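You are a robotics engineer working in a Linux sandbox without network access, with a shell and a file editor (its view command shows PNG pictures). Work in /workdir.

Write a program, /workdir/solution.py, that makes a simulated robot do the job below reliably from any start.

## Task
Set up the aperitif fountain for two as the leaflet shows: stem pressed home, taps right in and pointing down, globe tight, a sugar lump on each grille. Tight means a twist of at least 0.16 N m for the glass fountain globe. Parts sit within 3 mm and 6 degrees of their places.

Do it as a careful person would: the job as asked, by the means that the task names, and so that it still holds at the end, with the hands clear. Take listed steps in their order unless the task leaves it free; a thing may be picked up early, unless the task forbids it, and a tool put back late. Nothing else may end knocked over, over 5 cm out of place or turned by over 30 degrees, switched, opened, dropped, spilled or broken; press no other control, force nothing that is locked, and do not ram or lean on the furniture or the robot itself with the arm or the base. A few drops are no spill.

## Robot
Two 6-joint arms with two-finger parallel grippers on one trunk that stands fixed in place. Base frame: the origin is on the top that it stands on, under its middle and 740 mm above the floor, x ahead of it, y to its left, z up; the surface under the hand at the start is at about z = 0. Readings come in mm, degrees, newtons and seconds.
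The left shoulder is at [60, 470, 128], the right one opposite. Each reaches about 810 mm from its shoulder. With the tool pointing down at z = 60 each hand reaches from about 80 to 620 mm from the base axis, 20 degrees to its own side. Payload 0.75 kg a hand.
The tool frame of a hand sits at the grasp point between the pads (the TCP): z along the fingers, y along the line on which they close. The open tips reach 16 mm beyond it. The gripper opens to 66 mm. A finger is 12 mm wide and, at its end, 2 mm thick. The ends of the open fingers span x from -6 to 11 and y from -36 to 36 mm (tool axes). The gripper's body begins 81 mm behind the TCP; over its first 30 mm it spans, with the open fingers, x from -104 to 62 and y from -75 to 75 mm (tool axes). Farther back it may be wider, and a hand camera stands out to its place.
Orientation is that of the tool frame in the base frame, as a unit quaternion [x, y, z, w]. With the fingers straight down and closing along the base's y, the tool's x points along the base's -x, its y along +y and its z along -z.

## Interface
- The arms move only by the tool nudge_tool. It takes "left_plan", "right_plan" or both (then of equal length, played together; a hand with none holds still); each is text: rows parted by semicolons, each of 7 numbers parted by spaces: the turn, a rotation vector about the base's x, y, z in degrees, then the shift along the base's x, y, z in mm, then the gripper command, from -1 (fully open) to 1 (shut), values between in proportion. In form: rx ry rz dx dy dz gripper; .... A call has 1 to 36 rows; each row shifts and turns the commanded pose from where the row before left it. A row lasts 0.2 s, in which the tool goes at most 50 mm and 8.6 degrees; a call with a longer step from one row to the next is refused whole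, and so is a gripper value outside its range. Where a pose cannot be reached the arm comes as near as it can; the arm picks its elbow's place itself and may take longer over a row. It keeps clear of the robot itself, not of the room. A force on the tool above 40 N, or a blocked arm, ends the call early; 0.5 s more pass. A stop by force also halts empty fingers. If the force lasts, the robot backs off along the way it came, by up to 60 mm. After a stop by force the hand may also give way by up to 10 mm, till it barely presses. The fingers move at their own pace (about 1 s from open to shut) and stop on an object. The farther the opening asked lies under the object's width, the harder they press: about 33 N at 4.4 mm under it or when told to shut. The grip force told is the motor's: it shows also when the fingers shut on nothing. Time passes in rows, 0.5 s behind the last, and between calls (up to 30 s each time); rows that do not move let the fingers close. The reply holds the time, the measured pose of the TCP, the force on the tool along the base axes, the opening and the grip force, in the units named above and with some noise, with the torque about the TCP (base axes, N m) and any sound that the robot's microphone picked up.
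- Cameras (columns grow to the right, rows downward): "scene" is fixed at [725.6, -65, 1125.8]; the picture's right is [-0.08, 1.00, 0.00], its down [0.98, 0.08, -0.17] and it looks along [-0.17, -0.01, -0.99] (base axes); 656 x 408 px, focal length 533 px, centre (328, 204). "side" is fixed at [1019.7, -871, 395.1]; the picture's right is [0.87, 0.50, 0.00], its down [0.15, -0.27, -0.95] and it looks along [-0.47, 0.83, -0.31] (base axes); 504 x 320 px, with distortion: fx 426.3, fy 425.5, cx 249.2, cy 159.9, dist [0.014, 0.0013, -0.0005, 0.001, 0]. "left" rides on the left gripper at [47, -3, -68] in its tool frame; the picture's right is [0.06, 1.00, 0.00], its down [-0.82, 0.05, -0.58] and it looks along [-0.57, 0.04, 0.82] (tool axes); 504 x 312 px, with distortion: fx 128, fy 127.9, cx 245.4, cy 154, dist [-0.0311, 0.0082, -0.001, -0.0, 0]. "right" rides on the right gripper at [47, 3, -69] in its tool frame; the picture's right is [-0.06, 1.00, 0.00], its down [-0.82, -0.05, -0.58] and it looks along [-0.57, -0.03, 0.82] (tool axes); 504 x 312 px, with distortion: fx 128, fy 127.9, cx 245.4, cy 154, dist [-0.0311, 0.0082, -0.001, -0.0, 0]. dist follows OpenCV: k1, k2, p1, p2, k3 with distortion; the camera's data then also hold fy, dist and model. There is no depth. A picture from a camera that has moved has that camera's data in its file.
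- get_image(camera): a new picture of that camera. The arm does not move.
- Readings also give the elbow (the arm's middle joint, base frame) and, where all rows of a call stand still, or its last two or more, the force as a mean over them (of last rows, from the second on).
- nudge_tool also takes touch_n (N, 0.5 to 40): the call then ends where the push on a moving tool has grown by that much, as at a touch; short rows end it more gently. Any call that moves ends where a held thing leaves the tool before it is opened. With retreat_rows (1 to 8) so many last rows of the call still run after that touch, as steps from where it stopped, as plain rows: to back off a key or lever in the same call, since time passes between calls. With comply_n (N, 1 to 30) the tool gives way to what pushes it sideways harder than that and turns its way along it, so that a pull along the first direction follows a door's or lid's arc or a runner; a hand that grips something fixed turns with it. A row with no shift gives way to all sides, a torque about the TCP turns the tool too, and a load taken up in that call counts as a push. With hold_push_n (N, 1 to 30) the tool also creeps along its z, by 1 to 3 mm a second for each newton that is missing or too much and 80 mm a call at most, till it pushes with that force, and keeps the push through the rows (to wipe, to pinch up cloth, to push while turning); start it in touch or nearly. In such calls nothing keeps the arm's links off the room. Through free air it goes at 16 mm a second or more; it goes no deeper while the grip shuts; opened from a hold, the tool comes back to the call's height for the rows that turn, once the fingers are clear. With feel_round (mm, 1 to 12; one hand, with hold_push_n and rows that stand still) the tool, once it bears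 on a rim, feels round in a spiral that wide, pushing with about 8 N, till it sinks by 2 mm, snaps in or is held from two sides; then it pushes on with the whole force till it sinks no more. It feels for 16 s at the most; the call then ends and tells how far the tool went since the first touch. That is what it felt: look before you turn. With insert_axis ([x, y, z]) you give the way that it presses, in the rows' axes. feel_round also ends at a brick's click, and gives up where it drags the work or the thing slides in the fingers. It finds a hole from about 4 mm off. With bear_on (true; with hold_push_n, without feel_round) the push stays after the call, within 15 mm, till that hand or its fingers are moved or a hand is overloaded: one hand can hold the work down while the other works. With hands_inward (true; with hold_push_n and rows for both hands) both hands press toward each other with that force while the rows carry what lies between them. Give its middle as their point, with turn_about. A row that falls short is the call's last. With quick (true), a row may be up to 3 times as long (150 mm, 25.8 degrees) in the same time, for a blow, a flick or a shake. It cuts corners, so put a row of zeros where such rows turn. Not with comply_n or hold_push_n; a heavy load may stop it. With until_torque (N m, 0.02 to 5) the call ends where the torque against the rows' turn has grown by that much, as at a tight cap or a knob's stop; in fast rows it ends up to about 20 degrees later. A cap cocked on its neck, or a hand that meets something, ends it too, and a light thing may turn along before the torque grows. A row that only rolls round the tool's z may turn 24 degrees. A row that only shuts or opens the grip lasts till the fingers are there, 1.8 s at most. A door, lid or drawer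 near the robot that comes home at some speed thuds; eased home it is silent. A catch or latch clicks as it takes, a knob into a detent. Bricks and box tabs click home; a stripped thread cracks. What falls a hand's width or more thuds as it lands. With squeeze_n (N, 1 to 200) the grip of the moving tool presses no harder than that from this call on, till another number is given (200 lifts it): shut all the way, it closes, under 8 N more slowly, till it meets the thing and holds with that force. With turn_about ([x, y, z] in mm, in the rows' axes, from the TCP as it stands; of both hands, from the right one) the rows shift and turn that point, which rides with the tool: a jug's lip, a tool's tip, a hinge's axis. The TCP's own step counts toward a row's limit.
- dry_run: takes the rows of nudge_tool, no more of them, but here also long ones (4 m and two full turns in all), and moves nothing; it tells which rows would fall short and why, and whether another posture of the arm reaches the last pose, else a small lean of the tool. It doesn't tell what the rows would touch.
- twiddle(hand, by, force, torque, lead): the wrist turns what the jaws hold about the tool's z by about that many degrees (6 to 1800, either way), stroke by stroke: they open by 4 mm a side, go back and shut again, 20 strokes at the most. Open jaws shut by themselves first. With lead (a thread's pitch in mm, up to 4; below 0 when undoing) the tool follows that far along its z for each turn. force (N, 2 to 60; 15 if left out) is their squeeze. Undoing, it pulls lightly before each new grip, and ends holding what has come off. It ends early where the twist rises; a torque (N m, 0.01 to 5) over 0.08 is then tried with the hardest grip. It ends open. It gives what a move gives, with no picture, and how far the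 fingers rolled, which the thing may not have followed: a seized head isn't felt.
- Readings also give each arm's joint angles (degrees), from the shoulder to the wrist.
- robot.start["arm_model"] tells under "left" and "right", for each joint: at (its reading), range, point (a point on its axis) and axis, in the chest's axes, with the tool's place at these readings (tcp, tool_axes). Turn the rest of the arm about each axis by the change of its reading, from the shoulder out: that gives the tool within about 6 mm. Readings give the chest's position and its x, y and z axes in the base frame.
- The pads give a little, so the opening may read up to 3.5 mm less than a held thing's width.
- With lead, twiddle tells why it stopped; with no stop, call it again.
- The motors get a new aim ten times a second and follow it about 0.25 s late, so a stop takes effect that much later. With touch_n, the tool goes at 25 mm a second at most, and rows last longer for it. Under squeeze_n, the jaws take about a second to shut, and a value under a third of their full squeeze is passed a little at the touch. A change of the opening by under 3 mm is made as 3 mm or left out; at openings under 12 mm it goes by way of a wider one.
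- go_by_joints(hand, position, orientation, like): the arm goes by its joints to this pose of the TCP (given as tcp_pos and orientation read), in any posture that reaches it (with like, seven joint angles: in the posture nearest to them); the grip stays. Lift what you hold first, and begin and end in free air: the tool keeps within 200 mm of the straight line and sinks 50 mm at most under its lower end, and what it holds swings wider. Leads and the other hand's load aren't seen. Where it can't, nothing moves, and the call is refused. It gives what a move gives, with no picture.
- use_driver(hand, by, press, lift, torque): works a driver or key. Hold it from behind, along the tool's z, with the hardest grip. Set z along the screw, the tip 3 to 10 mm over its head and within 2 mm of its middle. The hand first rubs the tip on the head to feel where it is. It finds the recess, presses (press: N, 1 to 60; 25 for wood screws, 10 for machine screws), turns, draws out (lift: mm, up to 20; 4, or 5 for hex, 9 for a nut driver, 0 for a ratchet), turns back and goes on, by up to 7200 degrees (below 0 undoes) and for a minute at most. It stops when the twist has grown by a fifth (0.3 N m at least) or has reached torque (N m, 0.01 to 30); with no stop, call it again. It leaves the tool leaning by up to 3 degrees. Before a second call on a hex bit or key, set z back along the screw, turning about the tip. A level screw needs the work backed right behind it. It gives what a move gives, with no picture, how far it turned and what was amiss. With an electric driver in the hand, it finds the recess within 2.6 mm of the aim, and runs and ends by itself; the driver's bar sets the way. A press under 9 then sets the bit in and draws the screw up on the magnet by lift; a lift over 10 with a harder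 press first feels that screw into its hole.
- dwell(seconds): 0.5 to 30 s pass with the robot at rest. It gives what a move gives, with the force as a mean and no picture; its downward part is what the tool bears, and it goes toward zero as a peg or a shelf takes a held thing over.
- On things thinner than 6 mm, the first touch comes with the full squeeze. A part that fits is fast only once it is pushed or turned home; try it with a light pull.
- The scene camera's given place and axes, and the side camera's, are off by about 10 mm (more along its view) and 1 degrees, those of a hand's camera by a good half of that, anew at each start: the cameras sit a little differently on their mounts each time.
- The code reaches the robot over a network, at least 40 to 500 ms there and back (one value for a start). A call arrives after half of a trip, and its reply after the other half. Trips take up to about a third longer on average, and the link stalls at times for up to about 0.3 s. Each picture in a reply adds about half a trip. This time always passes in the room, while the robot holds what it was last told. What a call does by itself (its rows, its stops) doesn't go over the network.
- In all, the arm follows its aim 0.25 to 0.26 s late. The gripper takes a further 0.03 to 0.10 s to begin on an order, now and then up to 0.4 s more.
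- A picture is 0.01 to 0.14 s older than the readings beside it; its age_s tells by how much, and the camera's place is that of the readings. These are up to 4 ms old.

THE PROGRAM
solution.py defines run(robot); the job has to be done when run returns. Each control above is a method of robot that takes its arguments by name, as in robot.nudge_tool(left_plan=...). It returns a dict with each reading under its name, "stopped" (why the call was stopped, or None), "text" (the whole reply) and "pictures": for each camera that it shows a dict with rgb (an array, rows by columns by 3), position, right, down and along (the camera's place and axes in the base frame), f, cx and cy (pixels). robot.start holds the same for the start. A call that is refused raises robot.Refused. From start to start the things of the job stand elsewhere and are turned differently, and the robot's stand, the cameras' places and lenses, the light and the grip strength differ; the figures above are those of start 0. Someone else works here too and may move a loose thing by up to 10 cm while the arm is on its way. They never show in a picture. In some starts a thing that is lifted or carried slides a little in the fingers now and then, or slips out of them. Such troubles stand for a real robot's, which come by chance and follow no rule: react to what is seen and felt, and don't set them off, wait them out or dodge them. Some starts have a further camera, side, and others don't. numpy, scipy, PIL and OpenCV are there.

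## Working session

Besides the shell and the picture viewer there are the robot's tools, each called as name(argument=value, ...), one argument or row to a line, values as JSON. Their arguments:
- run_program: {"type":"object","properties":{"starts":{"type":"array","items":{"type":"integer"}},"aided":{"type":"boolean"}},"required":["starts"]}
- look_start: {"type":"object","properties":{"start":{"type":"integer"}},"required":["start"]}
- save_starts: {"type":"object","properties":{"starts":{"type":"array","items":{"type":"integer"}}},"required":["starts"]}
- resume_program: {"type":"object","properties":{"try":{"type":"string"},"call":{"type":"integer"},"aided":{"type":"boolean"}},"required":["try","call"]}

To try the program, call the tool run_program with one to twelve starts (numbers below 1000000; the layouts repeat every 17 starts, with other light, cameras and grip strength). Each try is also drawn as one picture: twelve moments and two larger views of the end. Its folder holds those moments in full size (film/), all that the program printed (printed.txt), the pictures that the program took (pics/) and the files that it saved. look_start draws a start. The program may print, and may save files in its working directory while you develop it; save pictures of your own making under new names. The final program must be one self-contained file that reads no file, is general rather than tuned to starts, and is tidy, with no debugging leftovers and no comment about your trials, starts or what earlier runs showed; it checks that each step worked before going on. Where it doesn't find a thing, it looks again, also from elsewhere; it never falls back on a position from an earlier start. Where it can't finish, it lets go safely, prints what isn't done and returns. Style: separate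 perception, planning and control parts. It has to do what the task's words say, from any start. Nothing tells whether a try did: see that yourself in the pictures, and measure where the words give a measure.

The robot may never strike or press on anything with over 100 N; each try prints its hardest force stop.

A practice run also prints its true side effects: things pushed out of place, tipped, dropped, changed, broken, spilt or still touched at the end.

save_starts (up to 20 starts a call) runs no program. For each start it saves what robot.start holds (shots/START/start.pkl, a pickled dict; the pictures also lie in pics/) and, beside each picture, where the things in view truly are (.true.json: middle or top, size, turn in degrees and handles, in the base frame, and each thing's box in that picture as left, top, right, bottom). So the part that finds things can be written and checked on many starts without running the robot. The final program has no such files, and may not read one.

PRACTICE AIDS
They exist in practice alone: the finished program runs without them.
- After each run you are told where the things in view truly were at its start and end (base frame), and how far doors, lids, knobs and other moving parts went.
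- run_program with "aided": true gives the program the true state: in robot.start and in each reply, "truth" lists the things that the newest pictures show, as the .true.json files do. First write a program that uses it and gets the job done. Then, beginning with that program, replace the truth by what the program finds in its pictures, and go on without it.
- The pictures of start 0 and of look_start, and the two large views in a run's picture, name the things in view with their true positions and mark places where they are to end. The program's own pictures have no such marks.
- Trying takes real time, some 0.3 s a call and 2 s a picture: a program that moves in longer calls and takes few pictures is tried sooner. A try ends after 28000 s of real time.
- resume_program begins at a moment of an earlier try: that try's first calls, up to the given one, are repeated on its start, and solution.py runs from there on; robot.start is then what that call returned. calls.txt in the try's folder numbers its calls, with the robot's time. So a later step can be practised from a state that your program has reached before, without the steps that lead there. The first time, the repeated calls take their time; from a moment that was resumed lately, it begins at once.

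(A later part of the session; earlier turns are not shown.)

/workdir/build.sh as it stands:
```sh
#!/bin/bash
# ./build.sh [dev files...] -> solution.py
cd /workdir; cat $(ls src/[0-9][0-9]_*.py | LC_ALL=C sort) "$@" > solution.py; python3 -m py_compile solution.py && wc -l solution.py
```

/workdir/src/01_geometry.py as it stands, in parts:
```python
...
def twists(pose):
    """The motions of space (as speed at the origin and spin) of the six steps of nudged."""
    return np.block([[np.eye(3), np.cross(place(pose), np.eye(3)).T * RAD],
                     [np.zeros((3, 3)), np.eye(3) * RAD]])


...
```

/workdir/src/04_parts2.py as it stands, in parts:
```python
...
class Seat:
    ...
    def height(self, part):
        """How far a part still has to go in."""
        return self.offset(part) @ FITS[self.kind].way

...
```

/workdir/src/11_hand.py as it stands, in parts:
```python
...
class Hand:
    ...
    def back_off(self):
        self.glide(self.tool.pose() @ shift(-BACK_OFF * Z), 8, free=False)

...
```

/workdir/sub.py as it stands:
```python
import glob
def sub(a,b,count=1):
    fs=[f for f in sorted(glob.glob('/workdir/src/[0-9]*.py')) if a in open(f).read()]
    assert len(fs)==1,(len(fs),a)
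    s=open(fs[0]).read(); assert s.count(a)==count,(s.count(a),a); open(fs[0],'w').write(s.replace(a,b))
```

```bash
cd /workdir; cat src/11_hand.py; cat exp/common.py; cat tr.sh
```

```text
# ======================================================================================
# Control
# ======================================================================================

class Trouble(Exception):
    """A step did not go as planned."""


class Hand:
    """Drives one arm and its gripper.

    Friction gives each joint some play: the command has to lead by a certain angle before the joint
    follows. That lead is known roughly for either direction and is learned from every free move.
    The joints are springs, so a further lead makes the hand push.
    """

    PARKED = np.array([0, -20, 100, 0, 90, 0.0])
    PLAY = np.array([0.14, 0.78, 0.42, 0.2, 0.22, 0.3])
    STIFFNESS = np.array([170, 270, 400, 62, 65, 10]) * RAD * 1000   # N mm for each degree

    def __init__(self, robot, room, side, pair):
        self.robot, self.room, self.side, self.pair = robot, room, side, pair
        self.tool = room.tools[side]
        self.linkage = self.tool.parent
        self.arm = self.linkage.arm
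        self.command, self.command_sure = self.linkage.joints, False
        self.opening = Tool.OPEN
        self.pinch = np.zeros(3)                        # the point between the pads at which it holds
        self.roll = np.zeros(3)                         # the axis of a round piece that it holds, in that thing's axes
        self.match = 0.0                                # how well its camera has shown what it holds
        self.heard = ""
        self.learned = np.zeros((2, 6))
        self.weight = 0.0                               # of what it carries, in N
        self.push = np.zeros(3)                         # the force that it is to exert ...
        self.push_point = np.zeros(3)                   # ... at this point in the tool's axes
        self.reply = robot.start

    def pads(self):
        """The tool's axes at the point between the pads."""
        return self.tool.pose() @ shift(self.pinch)

    def levers(self, joints, point):
        """How a point in the tool's axes moves with each joint, in mm for a radian, as columns."""
        motions = self.arm.joint_twists(joints) / RAD
        return motions[:3] + np.cross(motions[3:].T, apply(self.arm.tcp(joints), point)).T

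    def leads(self, joints):
        """The leads at which the joints begin to move down and up, as two rows."""
        forearm, wrist, tcp = (self.levers(joints, p)[2] / 1000 for p in (
            apply(inverse(self.arm.tcp(joints)), place(self.arm.links(joints)[2])), -Z * self.arm.tool, np.zeros(3)))
        sag = forearm * [0, 1.2, 0, 0, 0, 0] + wrist * [0, 1.3, 0.3, 0, 0, 0] + tcp * [0, 1.0, 0.6, 2.7, 1.0, 0]
        play = self.PLAY + np.abs(sag) * [0, 0.3, 0.3, 0, 0, 0]
        load = self.push @ self.levers(joints, self.push_point) + self.weight * tcp * 1000
        return sag + load / self.STIFFNESS + np.outer([-1, 1], play) + self.learned

    def note(self, reply):
        """Takes in a reply; tells whether the robot stopped early, after which it commands both arms to where they are."""
        self.reply = reply
        self.heard += str(reply.get("heard", ""))
        self.room.read(reply)
        for hand in self.pair.values() if reply["stopped"] else ():
            hand.command, hand.command_sure = hand.linkage.joints, False
        if "left the tool" in reply["text"]:
            raise Trouble("a thing slipped out of the fingers")
        if "out of reach" in reply["text"]:
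            self.command_directly(self.linkage.joints)
            raise Trouble(f"the {self.side} hand cannot reach that far")
        return bool(reply["stopped"])

    def command_directly(self, joints):
        """Lets the robot itself go to a posture, which also tells its exact command."""
        pose = self.arm.tcp(joints)
        self.command, self.command_sure = joints, False
        with contextlib.suppress(self.robot.Refused):
            self.command_sure = not self.note(self.robot.go_by_joints(
                hand=self.side, position=place(pose).tolist(), like=np.insert(joints, 2, 0).tolist(),
                orientation=Rotation.from_matrix(pose[:3, :3]).as_quat().tolist()))

    def send(self, commands, **options):
        """Plays joint commands, one a row; tells whether the robot stopped early."""
        commands = np.vstack([self.command, commands])
        poses = self.arm.tcp(commands)
        far, turned = distance(poses[1:], poses[:-1])
        parts = 1 + np.maximum(far / 46, turned / 8).astype(int)
        commands = np.vstack([np.linspace(a, b, n + 1)[1:] for a, b, n in zip(commands, commands[1:], parts)])
        grip = 1 - 2 * self.opening / Tool.OPEN
        for first in range(0, len(commands), 36):
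            poses = self.arm.tcp(np.vstack([self.command, commands[first:first + 36]]))
            rows = np.roll(difference(poses[1:], poses[:-1]), 3, 1)
            plan = "; ".join(" ".join(f"{value:.4f}" for value in (*row, grip)) for row in rows)
            try:
                reply = self.robot.nudge_tool(**{self.side + "_plan": plan}, **options)
            except self.robot.Refused as refusal:
                raise Trouble(f"the robot refused a move ({refusal})") from None
            if self.note(reply):
                return True
            self.command = commands[first:first + 36][-1]
        return False

    def follow(self, path, speed, free=True, **options):
        """Moves the true joints along a path at that many mm a row, easing in and out.

        After a free move the command eases back into the play, so that the joints do not creep on.
        """
        start = self.linkage.joints
        path = np.vstack([start, np.asarray(path) - self.linkage.offsets])
        poses = self.arm.tcp(path)
        lengths = np.maximum(distance(poses[1:], poses[:-1])[0], norm(np.diff(path, axis=0) * [9, 9, 7, 5, 5, 4]))
        marks = np.concatenate([[0], np.cumsum(lengths + 1e-6)])
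        count = 1 + int(marks[-1] / speed + 0.7)
        paces = np.minimum(1, np.minimum(np.arange(count) + 1, count - np.arange(count)) / 2.5)
        targets = np.stack([np.interp(np.cumsum(paces) / paces.sum() * marks[-1], marks, q) for q in path.T], 1)
        down, up = self.leads(start)
        lean = np.clip((self.command - start - down) / np.maximum(up - down, 0.1), 0, 1)
        commands, run = [], np.zeros(6)
        for target, step in zip(targets, np.diff(np.vstack([start, targets]), axis=0)):
            lean = np.clip(lean + step / 0.04, 0, 1)
            run = np.where(run * step > 0, run + step, step)
            down, up = self.leads(target)
            commands.append(target + down + lean * (up - down))
        aim = commands[-1]
        if free:
            commands += [aim, aim, aim + (0.5 - lean) * (up - down) * [0, 0.6, 0.5, 0, 0, 0]]
        stopped = self.send(commands, **options)
        if free and not stopped:
            self._learn(aim, run)
        return stopped

    def _learn(self, aim, run):
        """Moves the leads of the direction in which each joint last ran toward those that it needed."""
        surplus = np.clip(aim - self.linkage.joints - self.leads(self.linkage.joints), -0.7, 0.7)
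        news = np.where(np.outer([-1, 1], run) > 0.1, surplus * [0.35, 0.5, 0.3, 0.2, 0.2, 0.2], 0)
        self.learned += news + 0.4 * news[::-1]
        middle, half = self.learned.mean(0), np.diff(self.learned, axis=0)[0] / 2
        self.learned = middle + np.outer([-1, 1], np.clip(half, -0.5 * self.PLAY, 0.6 * self.PLAY))

    def postures(self, poses):
        """The true joint angles that bring the true TCP to each of some poses in turn."""
        like = self.linkage.joints + self.linkage.offsets
        path = self.arm.nearest(inverse(self.linkage.stand) @ poses @ inverse(self.linkage.rest @ self.tool.local), like)
        if not np.abs(np.diff(np.vstack([like, path]), axis=0)).max() < 25:
            raise Trouble(f"the {self.side} hand cannot reach that far")
        return path

    def glide(self, goal, speed=12, **options):
        """Moves the TCP straight to a pose."""
        now = self.tool.pose()
        far, turned = distance(goal, now)
        shares = np.linspace(0, 1, 2 + int(far / 8 + turned / 3))[1:]
        return self.follow(self.postures(nudged(now, np.outer(shares, difference(goal, now)))), speed, **options)

    def travel(self, goal, speed=40):
        """Goes round all that is in the way to a pose of the TCP, or to a posture."""
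        space = Space(self.room, self.side)
        posture = goal if goal.ndim == 1 else space.postures(goal)
        path = None if np.isnan(posture[0]) else space.route(posture, max(self.tool.gap, self.opening))
        if path is None:
            raise Trouble(f"the {self.side} hand finds no way")
        if self.follow(path, speed) or f"{self.side} forearm leant" in self.reply["text"]:
            raise Trouble(f"the {self.side} arm met something on its way")
        if not self.command_sure and space.slack(posture, self.tool.gap, True) > 15:
            self.command_directly(self.command)

    def settle(self, goal, tolerance, point=np.zeros(3), weights=np.eye(3), tries=4):
        """Corrects the pose till a point in the tool's axes misses by less than the tolerance; gives the miss.

        The shoulder, which has most play, is left out of corrections that hardly need it.
        """
        for left in range(tries, -1, -1):
            now, joints = self.tool.pose(), self.linkage.joints + self.linkage.offsets
            miss = np.concatenate([weights @ (apply(goal, point) - apply(now, point)), 0.4 * difference(goal, now)[3:]])
            if norm(miss) < tolerance or not left:
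                return norm(miss)
            rows = np.vstack([weights @ self.levers(joints, point) * RAD, 0.4 * self.arm.joint_twists(joints)[3:] / RAD])
            step = np.linalg.solve(rows.T @ rows + 0.002 * np.eye(6), rows.T @ miss)
            rows[:, 1] = 0
            without = np.linalg.solve(rows.T @ rows + 0.002 * np.eye(6), rows.T @ miss)
            if self.follow([joints + (without if norm(rows @ without - miss) < 0.6 * tolerance else step)], 6):
                raise Trouble(f"the {self.side} hand met something")

    def press(self, goal, way, point, most, force=0.0, lead=2.5):
        """Feels its way to a pose from the side of way, pushing harder where it sticks, up to some force.

        It ends early at a sound. Gives how far a point in the tool's axes still is from its goal.
        """
        def height():
            return (apply(self.tool.pose(), point) - apply(goal, point)) @ way

        self.push_point, self.heard, gap = point, "", self.tool.gap
        for _ in range(30):
            before = height()
            if before < 0.3 or self.heard:
                break
            self.push = -force * way
            stopped = self.glide(shift(way * (before - lead)) @ goal, 3, free=False)
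            if not self.heard and (stopped or abs(self.tool.gap - gap) > 2.5):
                raise Trouble(f"what the {self.side} hand pressed jammed or came loose in its fingers")
            if before - height() < 0.6:
                if force >= most:
                    break
                force = min(force + max(1.5, most / 6), most)
        return height()

    def back_off(self):
        self.glide(self.tool.pose() @ shift(-BACK_OFF * Z), 8, free=False)

    def relax(self):
        """Stops pushing and stays where it is."""
        self.push = np.zeros(3)
        easy = self.linkage.joints + self.leads(self.linkage.joints).mean(0)
        self.send([(self.command + easy) / 2, easy])

    def set_jaws(self, opening, squeeze=200):
        self.opening = opening
        self.send([self.command], squeeze_n=squeeze)
        for _ in range(3):
            if opening < 1 and self.reply[self.side + "_gripper_force"] > 1 or abs(self.tool.gap - opening) < 2.5:
                break
            self.send([self.command] * 2)

import pickle,time,traceback,os,io
np.set_printoptions(precision=2,suppress=True,linewidth=200)
def things_of(e): return e['truth'] if isinstance(e['truth'],list) else e['truth']['things']
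KINDS={k.name:k for k in (PLINTH,LEAFLET,STEM,GLASS,GRILLE,LUMP,TAP,KEY,GLOBE,*BOARDS)}
BY_WORD=dict(stem=STEM,glass=GLASS,grille=GRILLE,lump=LUMP,tap=TAP,key=KEY,globe=GLOBE)
OUT=[]
def say(*a):
    s=' '.join(('%.2f'%x if isinstance(x,(float,np.floating)) else str(x)) for x in a)
    open('trace.txt','a').write(s+'\n')
class Spy:
    """dev wrapper: counts and logs calls"""
    def __init__(s,robot): s.r=robot; s.start=robot.start; s.Refused=robot.Refused; s.n=0; s.log=[]; s.truth=None
    def __getattr__(s,name):
        def call(**k):
            r=getattr(s.r,name)(**k); s.n+=1
            if 'truth' in r and name=='get_image': s.truth=things_of(r)
            s.log.append((s.n,name,k,{a:b for a,b in r.items() if a not in('pictures',)}))
            if name!='get_image':
                extra=[l for l in r['text'].split('\n') if not l.startswith(('left_','right_','t:','chest'))]
                extra=[l for l in extra if l.strip()]
                extra=[l for l in extra if 'joints allow' not in l]
                if extra or r.get('stopped'): say('  #',s.n,extra)
            return r
        return call
class Pk(pickle.Pickler):
    def persistent_id(s,o):
        if isinstance(o,Spy): return 'robot'
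        if isinstance(o,Kind) and o.name in KINDS: return 'k'+o.name
        if isinstance(o,Shape):
            for k in KINDS.values():
                if o is k.shape: return 's'+k.name
        if isinstance(o,type) and o.__name__ in globals() and globals()[o.__name__] is o and o.__module__==Kind.__module__: return 'c'+o.__name__
    def reducer_override(s,o):
        if type(o).__module__==Kind.__module__ and not isinstance(o,type) and hasattr(o,'__dict__') and not callable(o):
            return object.__new__,(type(o),),{k:v for k,v in o.__dict__.items() if k not in('prepare','place_plinth','tints','standout','colours','greenery','hues')}
        return NotImplemented
def unpk(f,robot):
    class U(pickle.Unpickler):
        def persistent_load(s,i):
            return robot if i=='robot' else KINDS[i[1:]] if i[0]=='k' else KINDS[i[1:]].shape if i[0]=='s' else globals()[i[1:]]
    return U(open(f,'rb') if isinstance(f,str) else f).load()
def checkpoint(w,tag,*more):
    os.makedirs('ck',exist_ok=True); Pk(open('ck/%04d_%s.pkl'%(w.robot.n,tag),'wb')).dump((w.robot.n,w,*more)); say('== checkpoint',w.robot.n,tag)
def overlay(room,P,n):
    os.makedirs('ov',exist_ok=True); k=2.4
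    im=cv2.resize(np.clip(P.rgb[...,::-1],0,255).astype(np.uint8),None,fx=k,fy=k,interpolation=cv2.INTER_CUBIC)
    P.pose=room.cameras[P.camera].pose()
    for b in room.bodies:
        if b.known and b.kind is not LEAFLET:
            for p in Edges(P,b.shape,b.pose(),room.blockers(P.camera,b),spacing=3).pixels:
                cv2.circle(im,(int(((p[0]+.5)*k-.5)*16),int(((p[1]+.5)*k-.5)*16)),14,(0,255,0) if b.seen() else (0,0,255) if b.match else (255,0,255),-1,cv2.LINE_AA,4)
    cv2.imwrite('ov/%04d_%s.jpg'%(n,P.camera),im,[1,80])
def snapshot(w,P):
    import zlib
    os.makedirs('st',exist_ok=True); f=io.BytesIO(); Q=copy.copy(P); Q.rgb=P.rgb.astype(np.uint8)
    Pk(f).dump((w.room,Q,w.robot.truth)); open('st/%04d_%s.z'%(w.robot.n,P.camera),'wb').write(zlib.compress(f.getvalue(),1))
def unsnap(fn):
    import zlib
    room,P,truth=unpk(io.BytesIO(zlib.decompress(open(fn,'rb').read())),None); P.matches={}; P.rgb=P.rgb.astype(np.float32)
    return room,P,truth
def look(w,camera,bodies=None):
    t=time.time(); P=w.photograph(camera); snapshot(w,P); w.room.see(P,bodies)
    say('  look',w.robot.n,camera,' '.join('%s:%.2f'%(b.kind.name.split()[-1],b.match) for b in w.room.bodies if b.match is not None and b.known),'(%.1fs)'%(time.time()-t))
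    overlay(w.room,P,w.robot.n); return P
Scout.look=look
def traced(cls,name,fn):
    f=getattr(cls,name)
    def g(*a,**k):
        r=f(*a,**k)
        try: fn(r,*a,**k)
        except Exception as e: say('LOGERR',name,repr(e))
        return r
    setattr(cls,name,g)
def state(h):
    r=h.reply; s=h.side
    return 'F',np.array(r[s+'_contact_force']),'T',np.array(r[s+'_ft_torque']),'gap',h.tool.gap,'sur',h.command-h.linkage.joints-h.leads(h.linkage.joints).mean(0)
traced(Hand,'glide',lambda r,h,goal,*a,**k:say('    glide',h.robot.n,h.side[0],'miss',difference(h.tool.pose(),goal).round(1),'push',float(norm(h.push)),*state(h)))
traced(Hand,'settle',lambda r,h,goal,*a,**k:say('    settle',h.robot.n,h.side[0],'%.1f'%r,difference(h.tool.pose(),goal).round(1)))
traced(Hand,'travel',lambda r,h,goal,*a,**k:say('    travel',h.robot.n,h.side[0],'q',h.linkage.joints.round(0),'miss',difference(h.tool.pose(),goal).round(1) if goal.ndim>1 else ''))
traced(Hand,'set_jaws',lambda r,h,*a,**k:say('    jaws',h.robot.n,a,'gap',h.tool.gap,'grip',h.reply[h.side+'_gripper_force']))
def true_of(w,part):
    c=[t for t in w.robot.truth or [] if 'size' in t and not t['name'].startswith('board') and t['name'].split()[-1]==part.kind.name.split()[-1]]
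    if not c: return 'no truth'
    t=min(c,key=lambda t:norm(t['centre']-part.middle())); return t['centre'],t['yaw'],t['tilt'],'est',part.middle(),float(heading(part.pose()[:3,0])),float(angle_between(part.pose()[:3,2],Z))
def rel(part,seat): return difference(inverse(seat.pose())@part.pose()@shift(FITS[part.kind].tip),shift(FITS[part.kind].tip))
def nm(k): return k.name.split()[-1]
def before(cls,name,fn):
    f=getattr(cls,name)
    def g(*a,**k):
        fn(*a,**k); return f(*a,**k)
    setattr(cls,name,g)
def timed(name):
    f=globals()[name]
    def g(*a,**k):
        t=time.process_time(); r=f(*a,**k); t=time.process_time()-t
        if t>4: say('    slow',name,'%.0fs'%t)
        return r
    globals()[name]=g
for _n in ('plan_pairing','plan_detour','plan_plinth','plan_view','plan_stroke','fit_lying','fit_held','plan_laying_down'): timed(_n)
before(Job,'advance',lambda w:checkpoint(w,'next'))
before(Job,'recover',lambda w:checkpoint(w,'recover'))
traced(Scout,'survey',lambda r,w:[say('survey',b.kind.name,b.known,*true_of(w,b)) for b in w.room.bodies if b.kind not in BOARDS])
traced(Scout,'fit',lambda r,w,part,views,**k:say('  fit',w.robot.n,nm(part.kind),r,part.match,*true_of(w,part)))
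traced(Job,'choose',lambda r,w,seats:say('choose',nm(r[0].kind),r[2].side,'cost',r[2].cost,'width',r[2].width,*(['tilt',float(angle_between((r[2].goal@r[2].grip)[:3,2],-Z)),'xup',float((r[2].goal@r[2].grip)[2,0])] if r[2].side else [])))
before(Worker,'drag',lambda w,tr:say('drag',tr.side,tr.cost,difference(tr.goal,w.plinth.pose())[[0,1,5]]))
traced(Worker,'drag',lambda r,w,tr:say('dragged',difference(tr.goal,w.plinth.pose())[[0,1,5]],*true_of(w,w.plinth)))
traced(Worker,'lift',lambda r,w,part,tr:say('lifted',w.robot.n,nm(part.kind),difference(inverse(part.local),tr.grip).round(1),part.match,*true_of(w,part)))
traced(Worker,'measure',lambda r,w,hand,part,*a:say('  measured',w.robot.n,*true_of(w,part)))
traced(Hand,'press',lambda r,h,*a,**k:say('  pressed',h.robot.n,'left',r,'push',float(norm(h.push)),h.heard))
traced(Worker,'insert',lambda r,w,hand,part,seat:say('inside',w.robot.n,rel(part,seat)))
traced(Worker,'press_home',lambda r,w,hand,part,seat:say('home',w.robot.n,rel(part,seat),r))
traced(Worker,'put_down',lambda r,w,hand,part,*a:say('put down',w.robot.n,*true_of(w,part)))
traced(Job,'confirm',lambda r,w,seat,*a:say('CONFIRM',w.robot.n,nm(seat.kind),seat.done,*([rel(seat.part,seat).round(1),*true_of(w,seat.part)[:3],'plinth',*true_of(w,w.plinth)[:2]] if seat.part else [])))
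traced(Worker,'stroke',lambda r,w,hand,seat,*a:say('stroke',w.robot.n,r[0],'h',float(seat.height(w.room.of_kind(GLOBE)[0])),*true_of(w,w.room.of_kind(GLOBE)[0])[:2],*true_of(w,w.plinth)[:2]))
traced(Job,'review',lambda r,w:say('REVIEW',w.robot.n,*['%s%s'%(nm(s.kind),rel(s.part,s).round(1)) for s in w.seats if s.part]))
_print=print
SAID=[]
def print(*a):
    say('!!!!',*a); _print(*a); SAID.append(a)
    if SAID[-3:]==[a]*3 or len(SAID)>7: raise RuntimeError('dev stop')
def run(robot):
    spy=Spy(robot); t=time.time()
    try:
        if robot.start['t']>0:
            spy.n,w=unpk(open('/workdir/exp/resume.txt').read().split()[0],spy); w.room.read(robot.start)
            w.__dict__.setdefault('drags',9); w.__dict__.setdefault('reviewed',False)
            for h in w.hands.values(): h.__dict__.setdefault('roll',np.zeros(3))
            for st in w.seats: st.__dict__.setdefault('unscrewed',FITS[st.kind].thread)
            if 'recover' in open('/workdir/exp/resume.txt').read(): w.recover()
        else: w=Job(spy)
        main(w)
        say('END',[nm(s.kind) for s in w.seats if not s.done],'calls',spy.n,'real %.0f cpu %.0f'%(time.time()-t,time.process_time()))
    except Exception as e:
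        say(traceback.format_exc())
        if "dev stop" not in str(e): _print(traceback.format_exc()[-250:])
    pickle.dump(spy.log,open('log.pkl','wb'))
def main(w): w.run()
#!/bin/bash
# ./tr.sh RUN START [width] : short trace
grep -v "^    glide\|^  look\|^    travel\|^    settle\|^    jaws\|^== check\|^survey" /workdir/runs/$1_start$2/trace.txt | grep -v "stops so far\|^  File\|^    [~^a-z]*[~^]" | sed 's/  */ /g; s/\.0\([],]\)/\1/g; s/\.00 / /g' | cut -c1-${3:-170}
```

```bash
cd /workdir; cp -r src src_ctx12; cat > /tmp/e.py <<'EOF'
from sub import sub
sub('''        free, turned, tight = [], 0, False
        while not tight and turned < 2200:''','''        free, turned, stops = [], 0, 0
        while stops < 2 and turned < 2200:''')
sub('''            tight = bool(free) and np.all(twists[-2:] > limits[len(twists) - 2:len(twists)]) and (seat.height(globe) < 2 or turned > 1000)
            if len(twists) == sweep // 9:
                free.append(twists)
        hand.back_off()
        if not tight:''','''            resisted = bool(free) and np.all(twists[-2:] > limits[len(twists) - 2:len(twists)])
            stops = stops + 1 if resisted and (seat.height(globe) < 2 or turned > 1000) else 0
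            if len(twists) == sweep // 9 and not resisted:
                free.append(twists)
        hand.back_off()
        if stops < 2:''')
sub('''till it resists with more than the twist asked for."""''','''till it twice resists with more than the twist asked for."""''')
EOF
python3 /tmp/e.py && ./build.sh exp/common.py; grep -n "TIGHT" src/*.py; ./tr.sh 031 9 | tail -22
```

```text
2844 solution.py
src/04_parts2.py:135:TIGHT = 0.2     # the twist that makes the globe tight with some to spare, in N m
src/12_job.py:403:            limits = np.quantile(free, 0.3, 0) + TIGHT if free else None
stroke 639 [0.06 0.05 0.01 0.02 0.03 0.03 0.08 0.09 0.07] h 5.30 [462, -2, 233] -67 [461, 0, 19] -53.00
stroke 655 [0.12 0.06 0.08 0.02 0.08 0.08 0.11 0.11 0.11] h 5.41 [462, -2, 233] -61 [461, 0, 19] -53.00
stroke 671 [ 0.06 0.13 0.07 -0.01 0.06 0.06 0.11 0.1 0.17] h 5.03 [460, -1, 233] -137 [461, 0, 19] -53.00
stroke 688 [0.11 0.07 0.07 0.03 0.05 0.08 0.12 0.12 0.11] h 4.61 [460, 1, 233] 147 [461, 0, 19] -53.00
stroke 706 [0.08 0.1 0.06 0.03 0.06 0.11 0.09 0.12 0.1 ] h 4.21 [461, 1, 232] 76 [461, 0, 19] -53.00
stroke 722 [0.1 0.03 0.05 0.02 0.06 0.07 0.08 0.11 0.11] h 3.82 [463, 0, 232] -5 [461, 0, 19] -53.00
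stroke 739 [0.08 0.05 0.08 0.06 0.08 0.12 0.09 0.12 0.1 ] h 3.50 [461, -2, 232] -82 [461, 0, 19] -53.00
stroke 756 [0.07 0.05 0.07 0.04 0.1 0.1 0.12 0.06 0.14] h 3.13 [460, -1, 231] -153 [461, 0, 19] -53.00
stroke 773 [0.11 0.08 0.06 0.05 0.06 0.08 0.12 0.15 0.12] h 2.72 [460, 1, 231] 131 [461, 0, 19] -53.00
stroke 789 [0.1 0.09 0.02 0.04 0.1 0.1 0.11 0.13 0.16] h 2.36 [462, 1, 230] 51 [461, 0, 19] -53.00
stroke 805 [0.08 0.09 0.08 0.07 0.06 0.1 0.09 0.1 0.1 ] h 1.93 [462, -1, 230] -25 [461, 0, 19] -53.00
stroke 821 [0.08 0.12 0.1 0.01 0.06 0.06 0.14 0.13 0.11] h 1.71 [461, -2, 230] -86 [461, 0, 19] -53.00
stroke 838 [0.13 0.11 0.07 0.07 0.08 0.05 0.13 0.12 0.11] h 1.38 [460, -1, 230] -122 [461, 0, 19] -54.00
stroke 855 [0.1 0.07 0.11 0.04 0.06 0.13 0.07 0.11 0.09] h 1.12 [459, 0, 229] 176 [461, 0, 19] -54.00
stroke 871 [0.1 0.04 0.06 0.06 0.07 0.04 0.08 0.12 0.13] h 0.75 [461, 2, 229] 101 [461, 0, 19] -54.00
stroke 885 [0.08 0.07 0.12 0.14 0.32 0.31] h 0.35 [462, 1, 229] 26 [461, 0, 19] -54.00
REVIEW 897 stem[-0.4 0.1 0. 0.4 0.1 0.8] glass[ 0.6 0.3 1.1 0.3 -0.2 0.6] glass[ 0.3 0.4 0.6 1.7 -0.6 -0.5] grille[ 1.6 0.1 0.1 -0.4 -1.6 0.3] grille[ 0.7 -1.6 0.2 -1.8 0
!!!! The fountain is set up.
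END [] calls 901 real 625 cpu 27
```

run_program(
  starts=[8,10,11,13],
  aided=true,
)

```text
start 8: the program ran to its end; ended at 700 s after 307 calls; force stops 0; side effects: none; picture: runs/032_start8/film.png
truly, at the start (base frame, mm): marble fountain plinth middle [538.0, 87.0, 19.0], turned 1.0 degrees; aperitif glass middle [635.0, -301.0, 49.0], turned 1.0 degrees; sugar grille middle [609.0, -212.0, 16.0], turned 86.0 degrees; sugar lump middle [562.0, -372.0, 9.0], turned -12.0 degrees; brass fountain tap middle [540.0, -199.0, 28.0], turned -94.0 degrees; black tap key middle [517.0, -274.0, 23.0], turned 72.0 degrees; aperitif glass middle [588.0, 304.0, 49.0], turned -179.0 degrees; sugar grille middle [633.0, 487.0, 15.0], turned 77.0 degrees; sugar lump middle [596.0, 564.0, 13.0], turned 142.0 degrees; brass fountain tap middle [500.0, 408.0, 18.0], turned 134.0 degrees; black tap key middle [569.0, 440.0, 23.0], turned 144.0 degrees; fountain stem middle [377.0, 389.0, 19.0], turned 112.0 degrees; glass fountain globe middle [415.0, -146.0, 60.0], turned -145.0 degrees; aperitif fountain leaflet middle [183.0, 102.0, 133.0], turned 86.0 degrees; board with fountain globe middle [514.0, -205.0, 15.0], turned 86.0 degrees; board with fountain stem middle [512.0, 390.0, 15.0], turned 104.0 degrees
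truly, at the end (base frame, mm): marble fountain plinth middle [460.0, 69.0, 19.0], turned 30.0 degrees; aperitif glass middle [400.0, 34.0, 61.0], turned -13.0 degrees; sugar grille middle [401.0, 35.0, 103.0], turned 41.0 degrees; sugar lump middle [399.0, 36.0, 110.0], turned -149.0 degrees; brass fountain tap middle [540.0, -199.0, 28.0], turned -94.0 degrees; black tap key middle [517.0, -274.0, 23.0], turned 72.0 degrees; aperitif glass middle [519.0, 106.0, 61.0], turned 62.0 degrees; sugar grille middle [519.0, 106.0, 103.0], turned -26.0 degrees; sugar lump middle [596.0, 564.0, 13.0], turned 142.0 degrees; brass fountain tap middle [500.0, 408.0, 18.0], turned 134.0 degrees; black tap key middle [569.0, 440.0, 23.0], turned 144.0 degrees; fountain stem middle [460.0, 69.0, 104.0], turned 30.0 degrees; glass fountain globe middle [415.0, -146.0, 60.0], turned -145.0 degrees; aperitif fountain leaflet middle [183.0, 102.0, 133.0], turned 86.0 degrees; board with fountain globe middle [514.0, -205.0, 15.0], turned 86.0 degrees; board with fountain stem middle [512.0, 390.0, 15.0], turned 104.0 degrees
Trouble: the sugar lump is not where it was.
Trouble: the sugar lump is not where it was.
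Trouble: the sugar lump is not where it was.

start 10: the program ran to its end; ended at 2315 s after 1018 calls; force stops 1, the hardest at 43 N; side effects: none; picture: runs/032_start10/film.png
truly, at the start (base frame, mm): marble fountain plinth middle [546.0, -11.0, 19.0], turned -28.0 degrees; aperitif glass middle [636.0, -445.0, 49.0], turned 91.0 degrees; sugar grille middle [614.0, -315.0, 16.0], turned 90.0 degrees; sugar lump middle [602.0, -390.0, 14.0], turned -72.0 degrees; brass fountain tap middle [549.0, -196.0, 17.0], turned -69.0 degrees; black tap key middle [502.0, -430.0, 23.0], turned 7.0 degrees; aperitif glass middle [516.0, 440.0, 49.0], turned -124.0 degrees; sugar grille middle [652.0, 242.0, 15.0], turned -163.0 degrees; sugar lump middle [623.0, 393.0, 14.0], turned 50.0 degrees; brass fountain tap middle [497.0, 270.0, 18.0], turned -104.0 degrees; black tap key middle [619.0, 146.0, 15.0], turned 133.0 degrees; fountain stem middle [408.0, 213.0, 20.0], turned 74.0 degrees; glass fountain globe middle [390.0, -220.0, 60.0], turned 170.0 degrees; aperitif fountain leaflet middle [187.0, -86.0, 133.0], turned 94.0 degrees; board with fountain stem middle [512.0, 305.0, 15.0], turned 90.0 degrees; board with fountain globe middle [519.0, -316.0, 15.0], turned 90.0 degrees
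truly, at the end (base frame, mm): marble fountain plinth middle [453.0, -37.0, 19.0], turned -94.0 degrees; aperitif glass middle [448.0, -107.0, 61.0], turned 113.0 degrees; sugar grille middle [448.0, -107.0, 103.0], turned 100.0 degrees; sugar lump middle [450.0, -105.0, 110.0], turned 85.0 degrees; brass fountain tap middle [451.0, -79.0, 159.0], turned -93.0 degrees; black tap key middle [450.0, -108.0, 176.0], turned 89.0 degrees; aperitif glass middle [459.0, 32.0, 61.0], turned 159.0 degrees; sugar grille middle [459.0, 32.0, 103.0], turned 139.0 degrees; sugar lump middle [458.0, 32.0, 110.0], turned -94.0 degrees; brass fountain tap middle [456.0, 5.0, 159.0], turned 86.0 degrees; black tap key middle [458.0, 34.0, 176.0], turned 80.0 degrees; fountain stem middle [453.0, -37.0, 104.0], turned 86.0 degrees; glass fountain globe middle [452.0, -37.0, 228.0], turned 166.0 degrees; striped t-shirt middle [326.0, -576.0, 31.0], its own corners (two of the hem, then the upper outer ends) [[292.0, -548.0, 2.0], [350.0, -559.0, 1.0], [412.0, -544.0, 1.0], [278.0, -613.0, 1.0]], the middle of its top edge [391.0, -595.0, 19.0], 20% lying open; board with fountain globe middle [519.0, -316.0, 15.0], turned 90.0 degrees; board with fountain stem middle [512.0, 305.0, 15.0], turned 90.0 degrees
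Trouble: the right arm met something on its way.
The fountain is set up.

start 11: the program ran to its end; ended at 1941 s after 964 calls; force stops 0; side effects: none; picture: runs/032_start11/film.png
truly, at the start (base frame, mm): marble fountain plinth middle [502.0, 6.0, 19.0], turned -158.0 degrees; aperitif glass middle [538.0, -162.0, 49.0], turned 147.0 degrees; sugar grille middle [641.0, -291.0, 16.0], turned 124.0 degrees; sugar lump middle [592.0, -372.0, 14.0], turned -178.0 degrees; brass fountain tap middle [551.0, -293.0, 28.0], turned -86.0 degrees; black tap key middle [543.0, -425.0, 23.0], turned -151.0 degrees; aperitif glass middle [704.0, 232.0, 23.0], turned 91.0 degrees; sugar grille middle [596.0, 380.0, 16.0], turned 147.0 degrees; sugar lump middle [535.0, 463.0, 14.0], turned -65.0 degrees; brass fountain tap middle [506.0, 268.0, 18.0], turned -114.0 degrees; black tap key middle [518.0, 350.0, 23.0], turned 160.0 degrees; fountain stem middle [392.0, 234.0, 20.0], turned 116.0 degrees; glass fountain globe middle [284.0, -273.0, 44.0], turned -59.0 degrees; aperitif fountain leaflet middle [180.0, 97.0, 133.0], turned 93.0 degrees; board with fountain stem middle [485.0, 351.0, 15.0], turned 92.0 degrees; board with fountain globe middle [527.0, -302.0, 15.0], turned 94.0 degrees
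truly, at the end (base frame, mm): marble fountain plinth middle [482.0, 25.0, 19.0], turned -114.0 degrees; aperitif glass middle [453.0, -40.0, 61.0], turned 154.0 degrees; sugar grille middle [454.0, -40.0, 103.0], turned 165.0 degrees; sugar lump middle [453.0, -41.0, 110.0], turned -113.0 degrees; brass fountain tap middle [465.0, -14.0, 159.0], turned -114.0 degrees; black tap key middle [453.0, -40.0, 176.0], turned -116.0 degrees; aperitif glass middle [511.0, 88.0, 61.0], turned 44.0 degrees; sugar grille middle [511.0, 88.0, 103.0], turned -11.0 degrees; sugar lump middle [511.0, 88.0, 110.0], turned -114.0 degrees; brass fountain tap middle [500.0, 63.0, 159.0], turned 66.0 degrees; black tap key middle [511.0, 88.0, 176.0], turned -114.0 degrees; fountain stem middle [482.0, 25.0, 104.0], turned 65.0 degrees; glass fountain globe middle [481.0, 26.0, 228.0], turned 118.0 degrees; striped t-shirt middle [326.0, -576.0, 31.0], its own corners (two of the hem, then the upper outer ends) [[292.0, -548.0, 2.0], [350.0, -559.0, 1.0], [412.0, -544.0, 1.0], [278.0, -613.0, 1.0]], the middle of its top edge [390.0, -595.0, 19.0], 20% lying open; board with fountain stem middle [485.0, 351.0, 15.0], turned 92.0 degrees; board with fountain globe middle [525.0, -303.0, 15.0], turned 94.0 degrees
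Trouble: the left hand finds no way.
The fountain is set up.

start 13: the program ran to its end; ended at 1227 s after 581 calls; force stops 2, the hardest at 42 N; side effects: none; picture: runs/032_start13/film.png
truly, at the start (base frame, mm): marble fountain plinth middle [510.0, -16.0, 19.0], turned -20.0 degrees; aperitif glass middle [609.0, -187.0, 49.0], turned 37.0 degrees; sugar grille middle [580.0, -386.0, 16.0], turned 88.0 degrees; sugar lump middle [579.0, -456.0, 13.0], turned -102.0 degrees; brass fountain tap middle [515.0, -300.0, 28.0], turned -88.0 degrees; black tap key middle [512.0, -180.0, 23.0], turned 101.0 degrees; aperitif glass middle [514.0, 201.0, 49.0], turned 10.0 degrees; sugar grille middle [645.0, 339.0, 13.0], turned -164.0 degrees; sugar lump middle [585.0, 464.0, 12.0], turned -32.0 degrees; brass fountain tap middle [567.0, 397.0, 18.0], turned -160.0 degrees; black tap key middle [478.0, 388.0, 23.0], turned -63.0 degrees; fountain stem middle [401.0, 262.0, 20.0], turned 125.0 degrees; glass fountain globe middle [410.0, -265.0, 60.0], turned 64.0 degrees; aperitif fountain leaflet middle [184.0, 106.0, 133.0], turned 91.0 degrees; board with fountain globe middle [490.0, -309.0, 15.0], turned 92.0 degrees; board with fountain stem middle [506.0, 295.0, 15.0], turned 101.0 degrees
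truly, at the end (base frame, mm): marble fountain plinth middle [455.0, -19.0, 19.0], turned -49.0 degrees; aperitif glass middle [501.0, -72.0, 61.0], turned 117.0 degrees; sugar grille middle [502.0, -72.0, 103.0], turned 85.0 degrees; sugar lump middle [498.0, -75.0, 110.0], turned -50.0 degrees; brass fountain tap middle [515.0, -300.0, 28.0], turned -88.0 degrees; black tap key middle [513.0, -180.0, 23.0], turned 101.0 degrees; aperitif glass middle [410.0, 34.0, 61.0], turned -27.0 degrees; sugar grille middle [411.0, 33.0, 103.0], turned 75.0 degrees; sugar lump middle [411.0, 33.0, 110.0], turned 129.0 degrees; brass fountain tap middle [567.0, 398.0, 18.0], turned -160.0 degrees; black tap key middle [479.0, 388.0, 23.0], turned -63.0 degrees; fountain stem middle [455.0, -19.0, 104.0], turned -49.0 degrees; glass fountain globe middle [410.0, -265.0, 60.0], turned 64.0 degrees; striped t-shirt middle [326.0, -576.0, 31.0], its own corners (two of the hem, then the upper outer ends) [[292.0, -548.0, 2.0], [350.0, -559.0, 1.0], [412.0, -544.0, 1.0], [278.0, -613.0, 1.0]], the middle of its top edge [391.0, -595.0, 19.0], 20% lying open; board with fountain globe middle [491.0, -309.0, 15.0], turned 92.0 degrees; board with fountain stem middle [506.0, 296.0, 15.0], turned 101.0 degrees
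Trouble: the left hand cannot reach that far.
Trouble: the left hand cannot reach that far.
Trouble: what the left hand pressed jammed or came loose in its fingers.
Trouble: a thing slipped out of the fingers.
Trouble: the fingers did not get hold of the sugar lump as planned.
Trouble: the fingers did not get hold of the sugar lump as planned.
Trouble: the sugar lump does not sit right.
Trouble: the sugar lump does not sit right.
```

```bash
cd /workdir; ./tr.sh 032 8 | tail -22; grep -n "survey sugar lump" runs/032_start8/trace.txt; awk '/^CONFIRM.*lump/{f=1} f' runs/032_start8/trace.txt | grep -v "^    glide\|^    settle" | head -50 | cut -c1-200
```

```text
 ~^^^^^^^^
 self.mend(begun[0]) if begun else self.fill(*self.choose(seats))
 return self.fill(part, seat, transfer)
 ~~~~~~~~~^^^^^^^^^^^^^^^^^^^^^^
 hand = self.lift(part, transfer)
 r=f(*a,**k)
 hand = self.take(part, transfer)
 hand = self.grasp(part, transfer)
 raise Trouble(f"the {part.kind.name} is not where it was")
<run_path>.Trouble: the sugar lump is not where it was

During handling of the above exception, another exception occurred:

Traceback (most recent call last):
RuntimeError: dev stop

13:survey sugar lump True [562.0, -372.0, 9.0] -12.00 90 est [ 571.06 -356.49   17.61] 167.72 89.34
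14:survey sugar lump True [596.0, 564.0, 13.0] 142.00 29 est [593.89 577.97   9.59] 140.20 18.72
CONFIRM 287 lump False [-0.7  2.5  0.1 -0.1 -0.2 -0.2] [399.0, 36.0, 110.0] -149.00 0 plinth [460.0, 69.0, 19.0] 30.00
== checkpoint 287 next
    travel 288 l q [ -0. -20. 100.   0.  90.  -0.] miss 
    travel 290 r q [  63.   30.   66.  -20.   60. -143.] miss [ 1.  -0.7  2.6  0.  -0.4  0. ]
  look 291 right board:0.61 board:0.39 plinth:0.74 grille:0.50 stem:0.47 globe:0.22 tap:0.06 glass:0.29 lump:0.32 (0.9s)
!!!! Trouble: the sugar lump is not where it was.
== checkpoint 291 recover
    travel 295 r q [ -0. -20. 100.   0.  90.  -0.] miss 
  look 296 scene board:0.74 board:0.62 plinth:0.63 grille:0.49 grille:0.49 stem:0.51 globe:0.57 tap:0.56 tap:0.15 glass:0.04 glass:0.29 (1.2s)
== checkpoint 296 next
    travel 298 r q [  63.   30.   66.  -20.   60. -142.] miss [ 0.4  1.1 -0.2  0.1 -0.5  0.2]
  look 299 right board:0.61 board:0.37 plinth:0.73 grille:0.45 stem:0.50 globe:0.23 tap:0.05 glass:0.25 lump:0.31 (0.9s)
!!!! Trouble: the sugar lump is not where it was.
== checkpoint 299 recover
    travel 303 r q [  0. -20. 100.  -0.  90.   0.] miss 
  look 304 scene board:0.73 board:0.65 plinth:0.64 grille:0.48 grille:0.50 stem:0.51 globe:0.57 tap:0.57 tap:0.16 glass:0.06 glass:0.28 (0.8s)
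== checkpoint 304 next
    travel 306 r q [  63.   30.   66.  -20.   60. -142.] miss [-0.7  0.7  0.5 -0.  -0.3  0.1]
  look 307 right board:0.61 board:0.35 plinth:0.74 grille:0.46 stem:0.51 globe:0.19 tap:0.04 glass:0.21 lump:0.37 (0.8s)
!!!! Trouble: the sugar lump is not where it was.
Traceback (most recent call last):
  File "solution.py", line 2694, in run
    while self.advance():
          ~~~~~~~~~~~~^^
  File "solution.py", line 2797, in g
    fn(*a,**k); return f(*a,**k)
                       ~^^^^^^^^
  File "solution.py", line 2667, in advance
    self.mend(begun[0]) if begun else self.fill(*self.choose(seats))
    ~~~~~~~~~^^^^^^^^^^
  File "solution.py", line 2622, in mend
    return self.fill(part, seat, transfer)
           ~~~~~~~~~^^^^^^^^^^^^^^^^^^^^^^
  File "solution.py", line 2552, in fill
    hand = self.lift(part, transfer)
  File "solution.py", line 2776, in g
    r=f(*a,**k)
  File "solution.py", line 2311, in lift
    hand = self.take(part, transfer)
  File "solution.py", line 2293, in take
    hand = self.grasp(part, transfer)
  File "solution.py", line 2278, in grasp
    raise Trouble(f"the {part.kind.name} is not where it was")
<run_path>.Trouble: the sugar lump is not where it was

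During handling of the above exception, another exception occurred:

Traceback (most recent call last):
  File "solution.py", line 2838, in run
    main(w)
```

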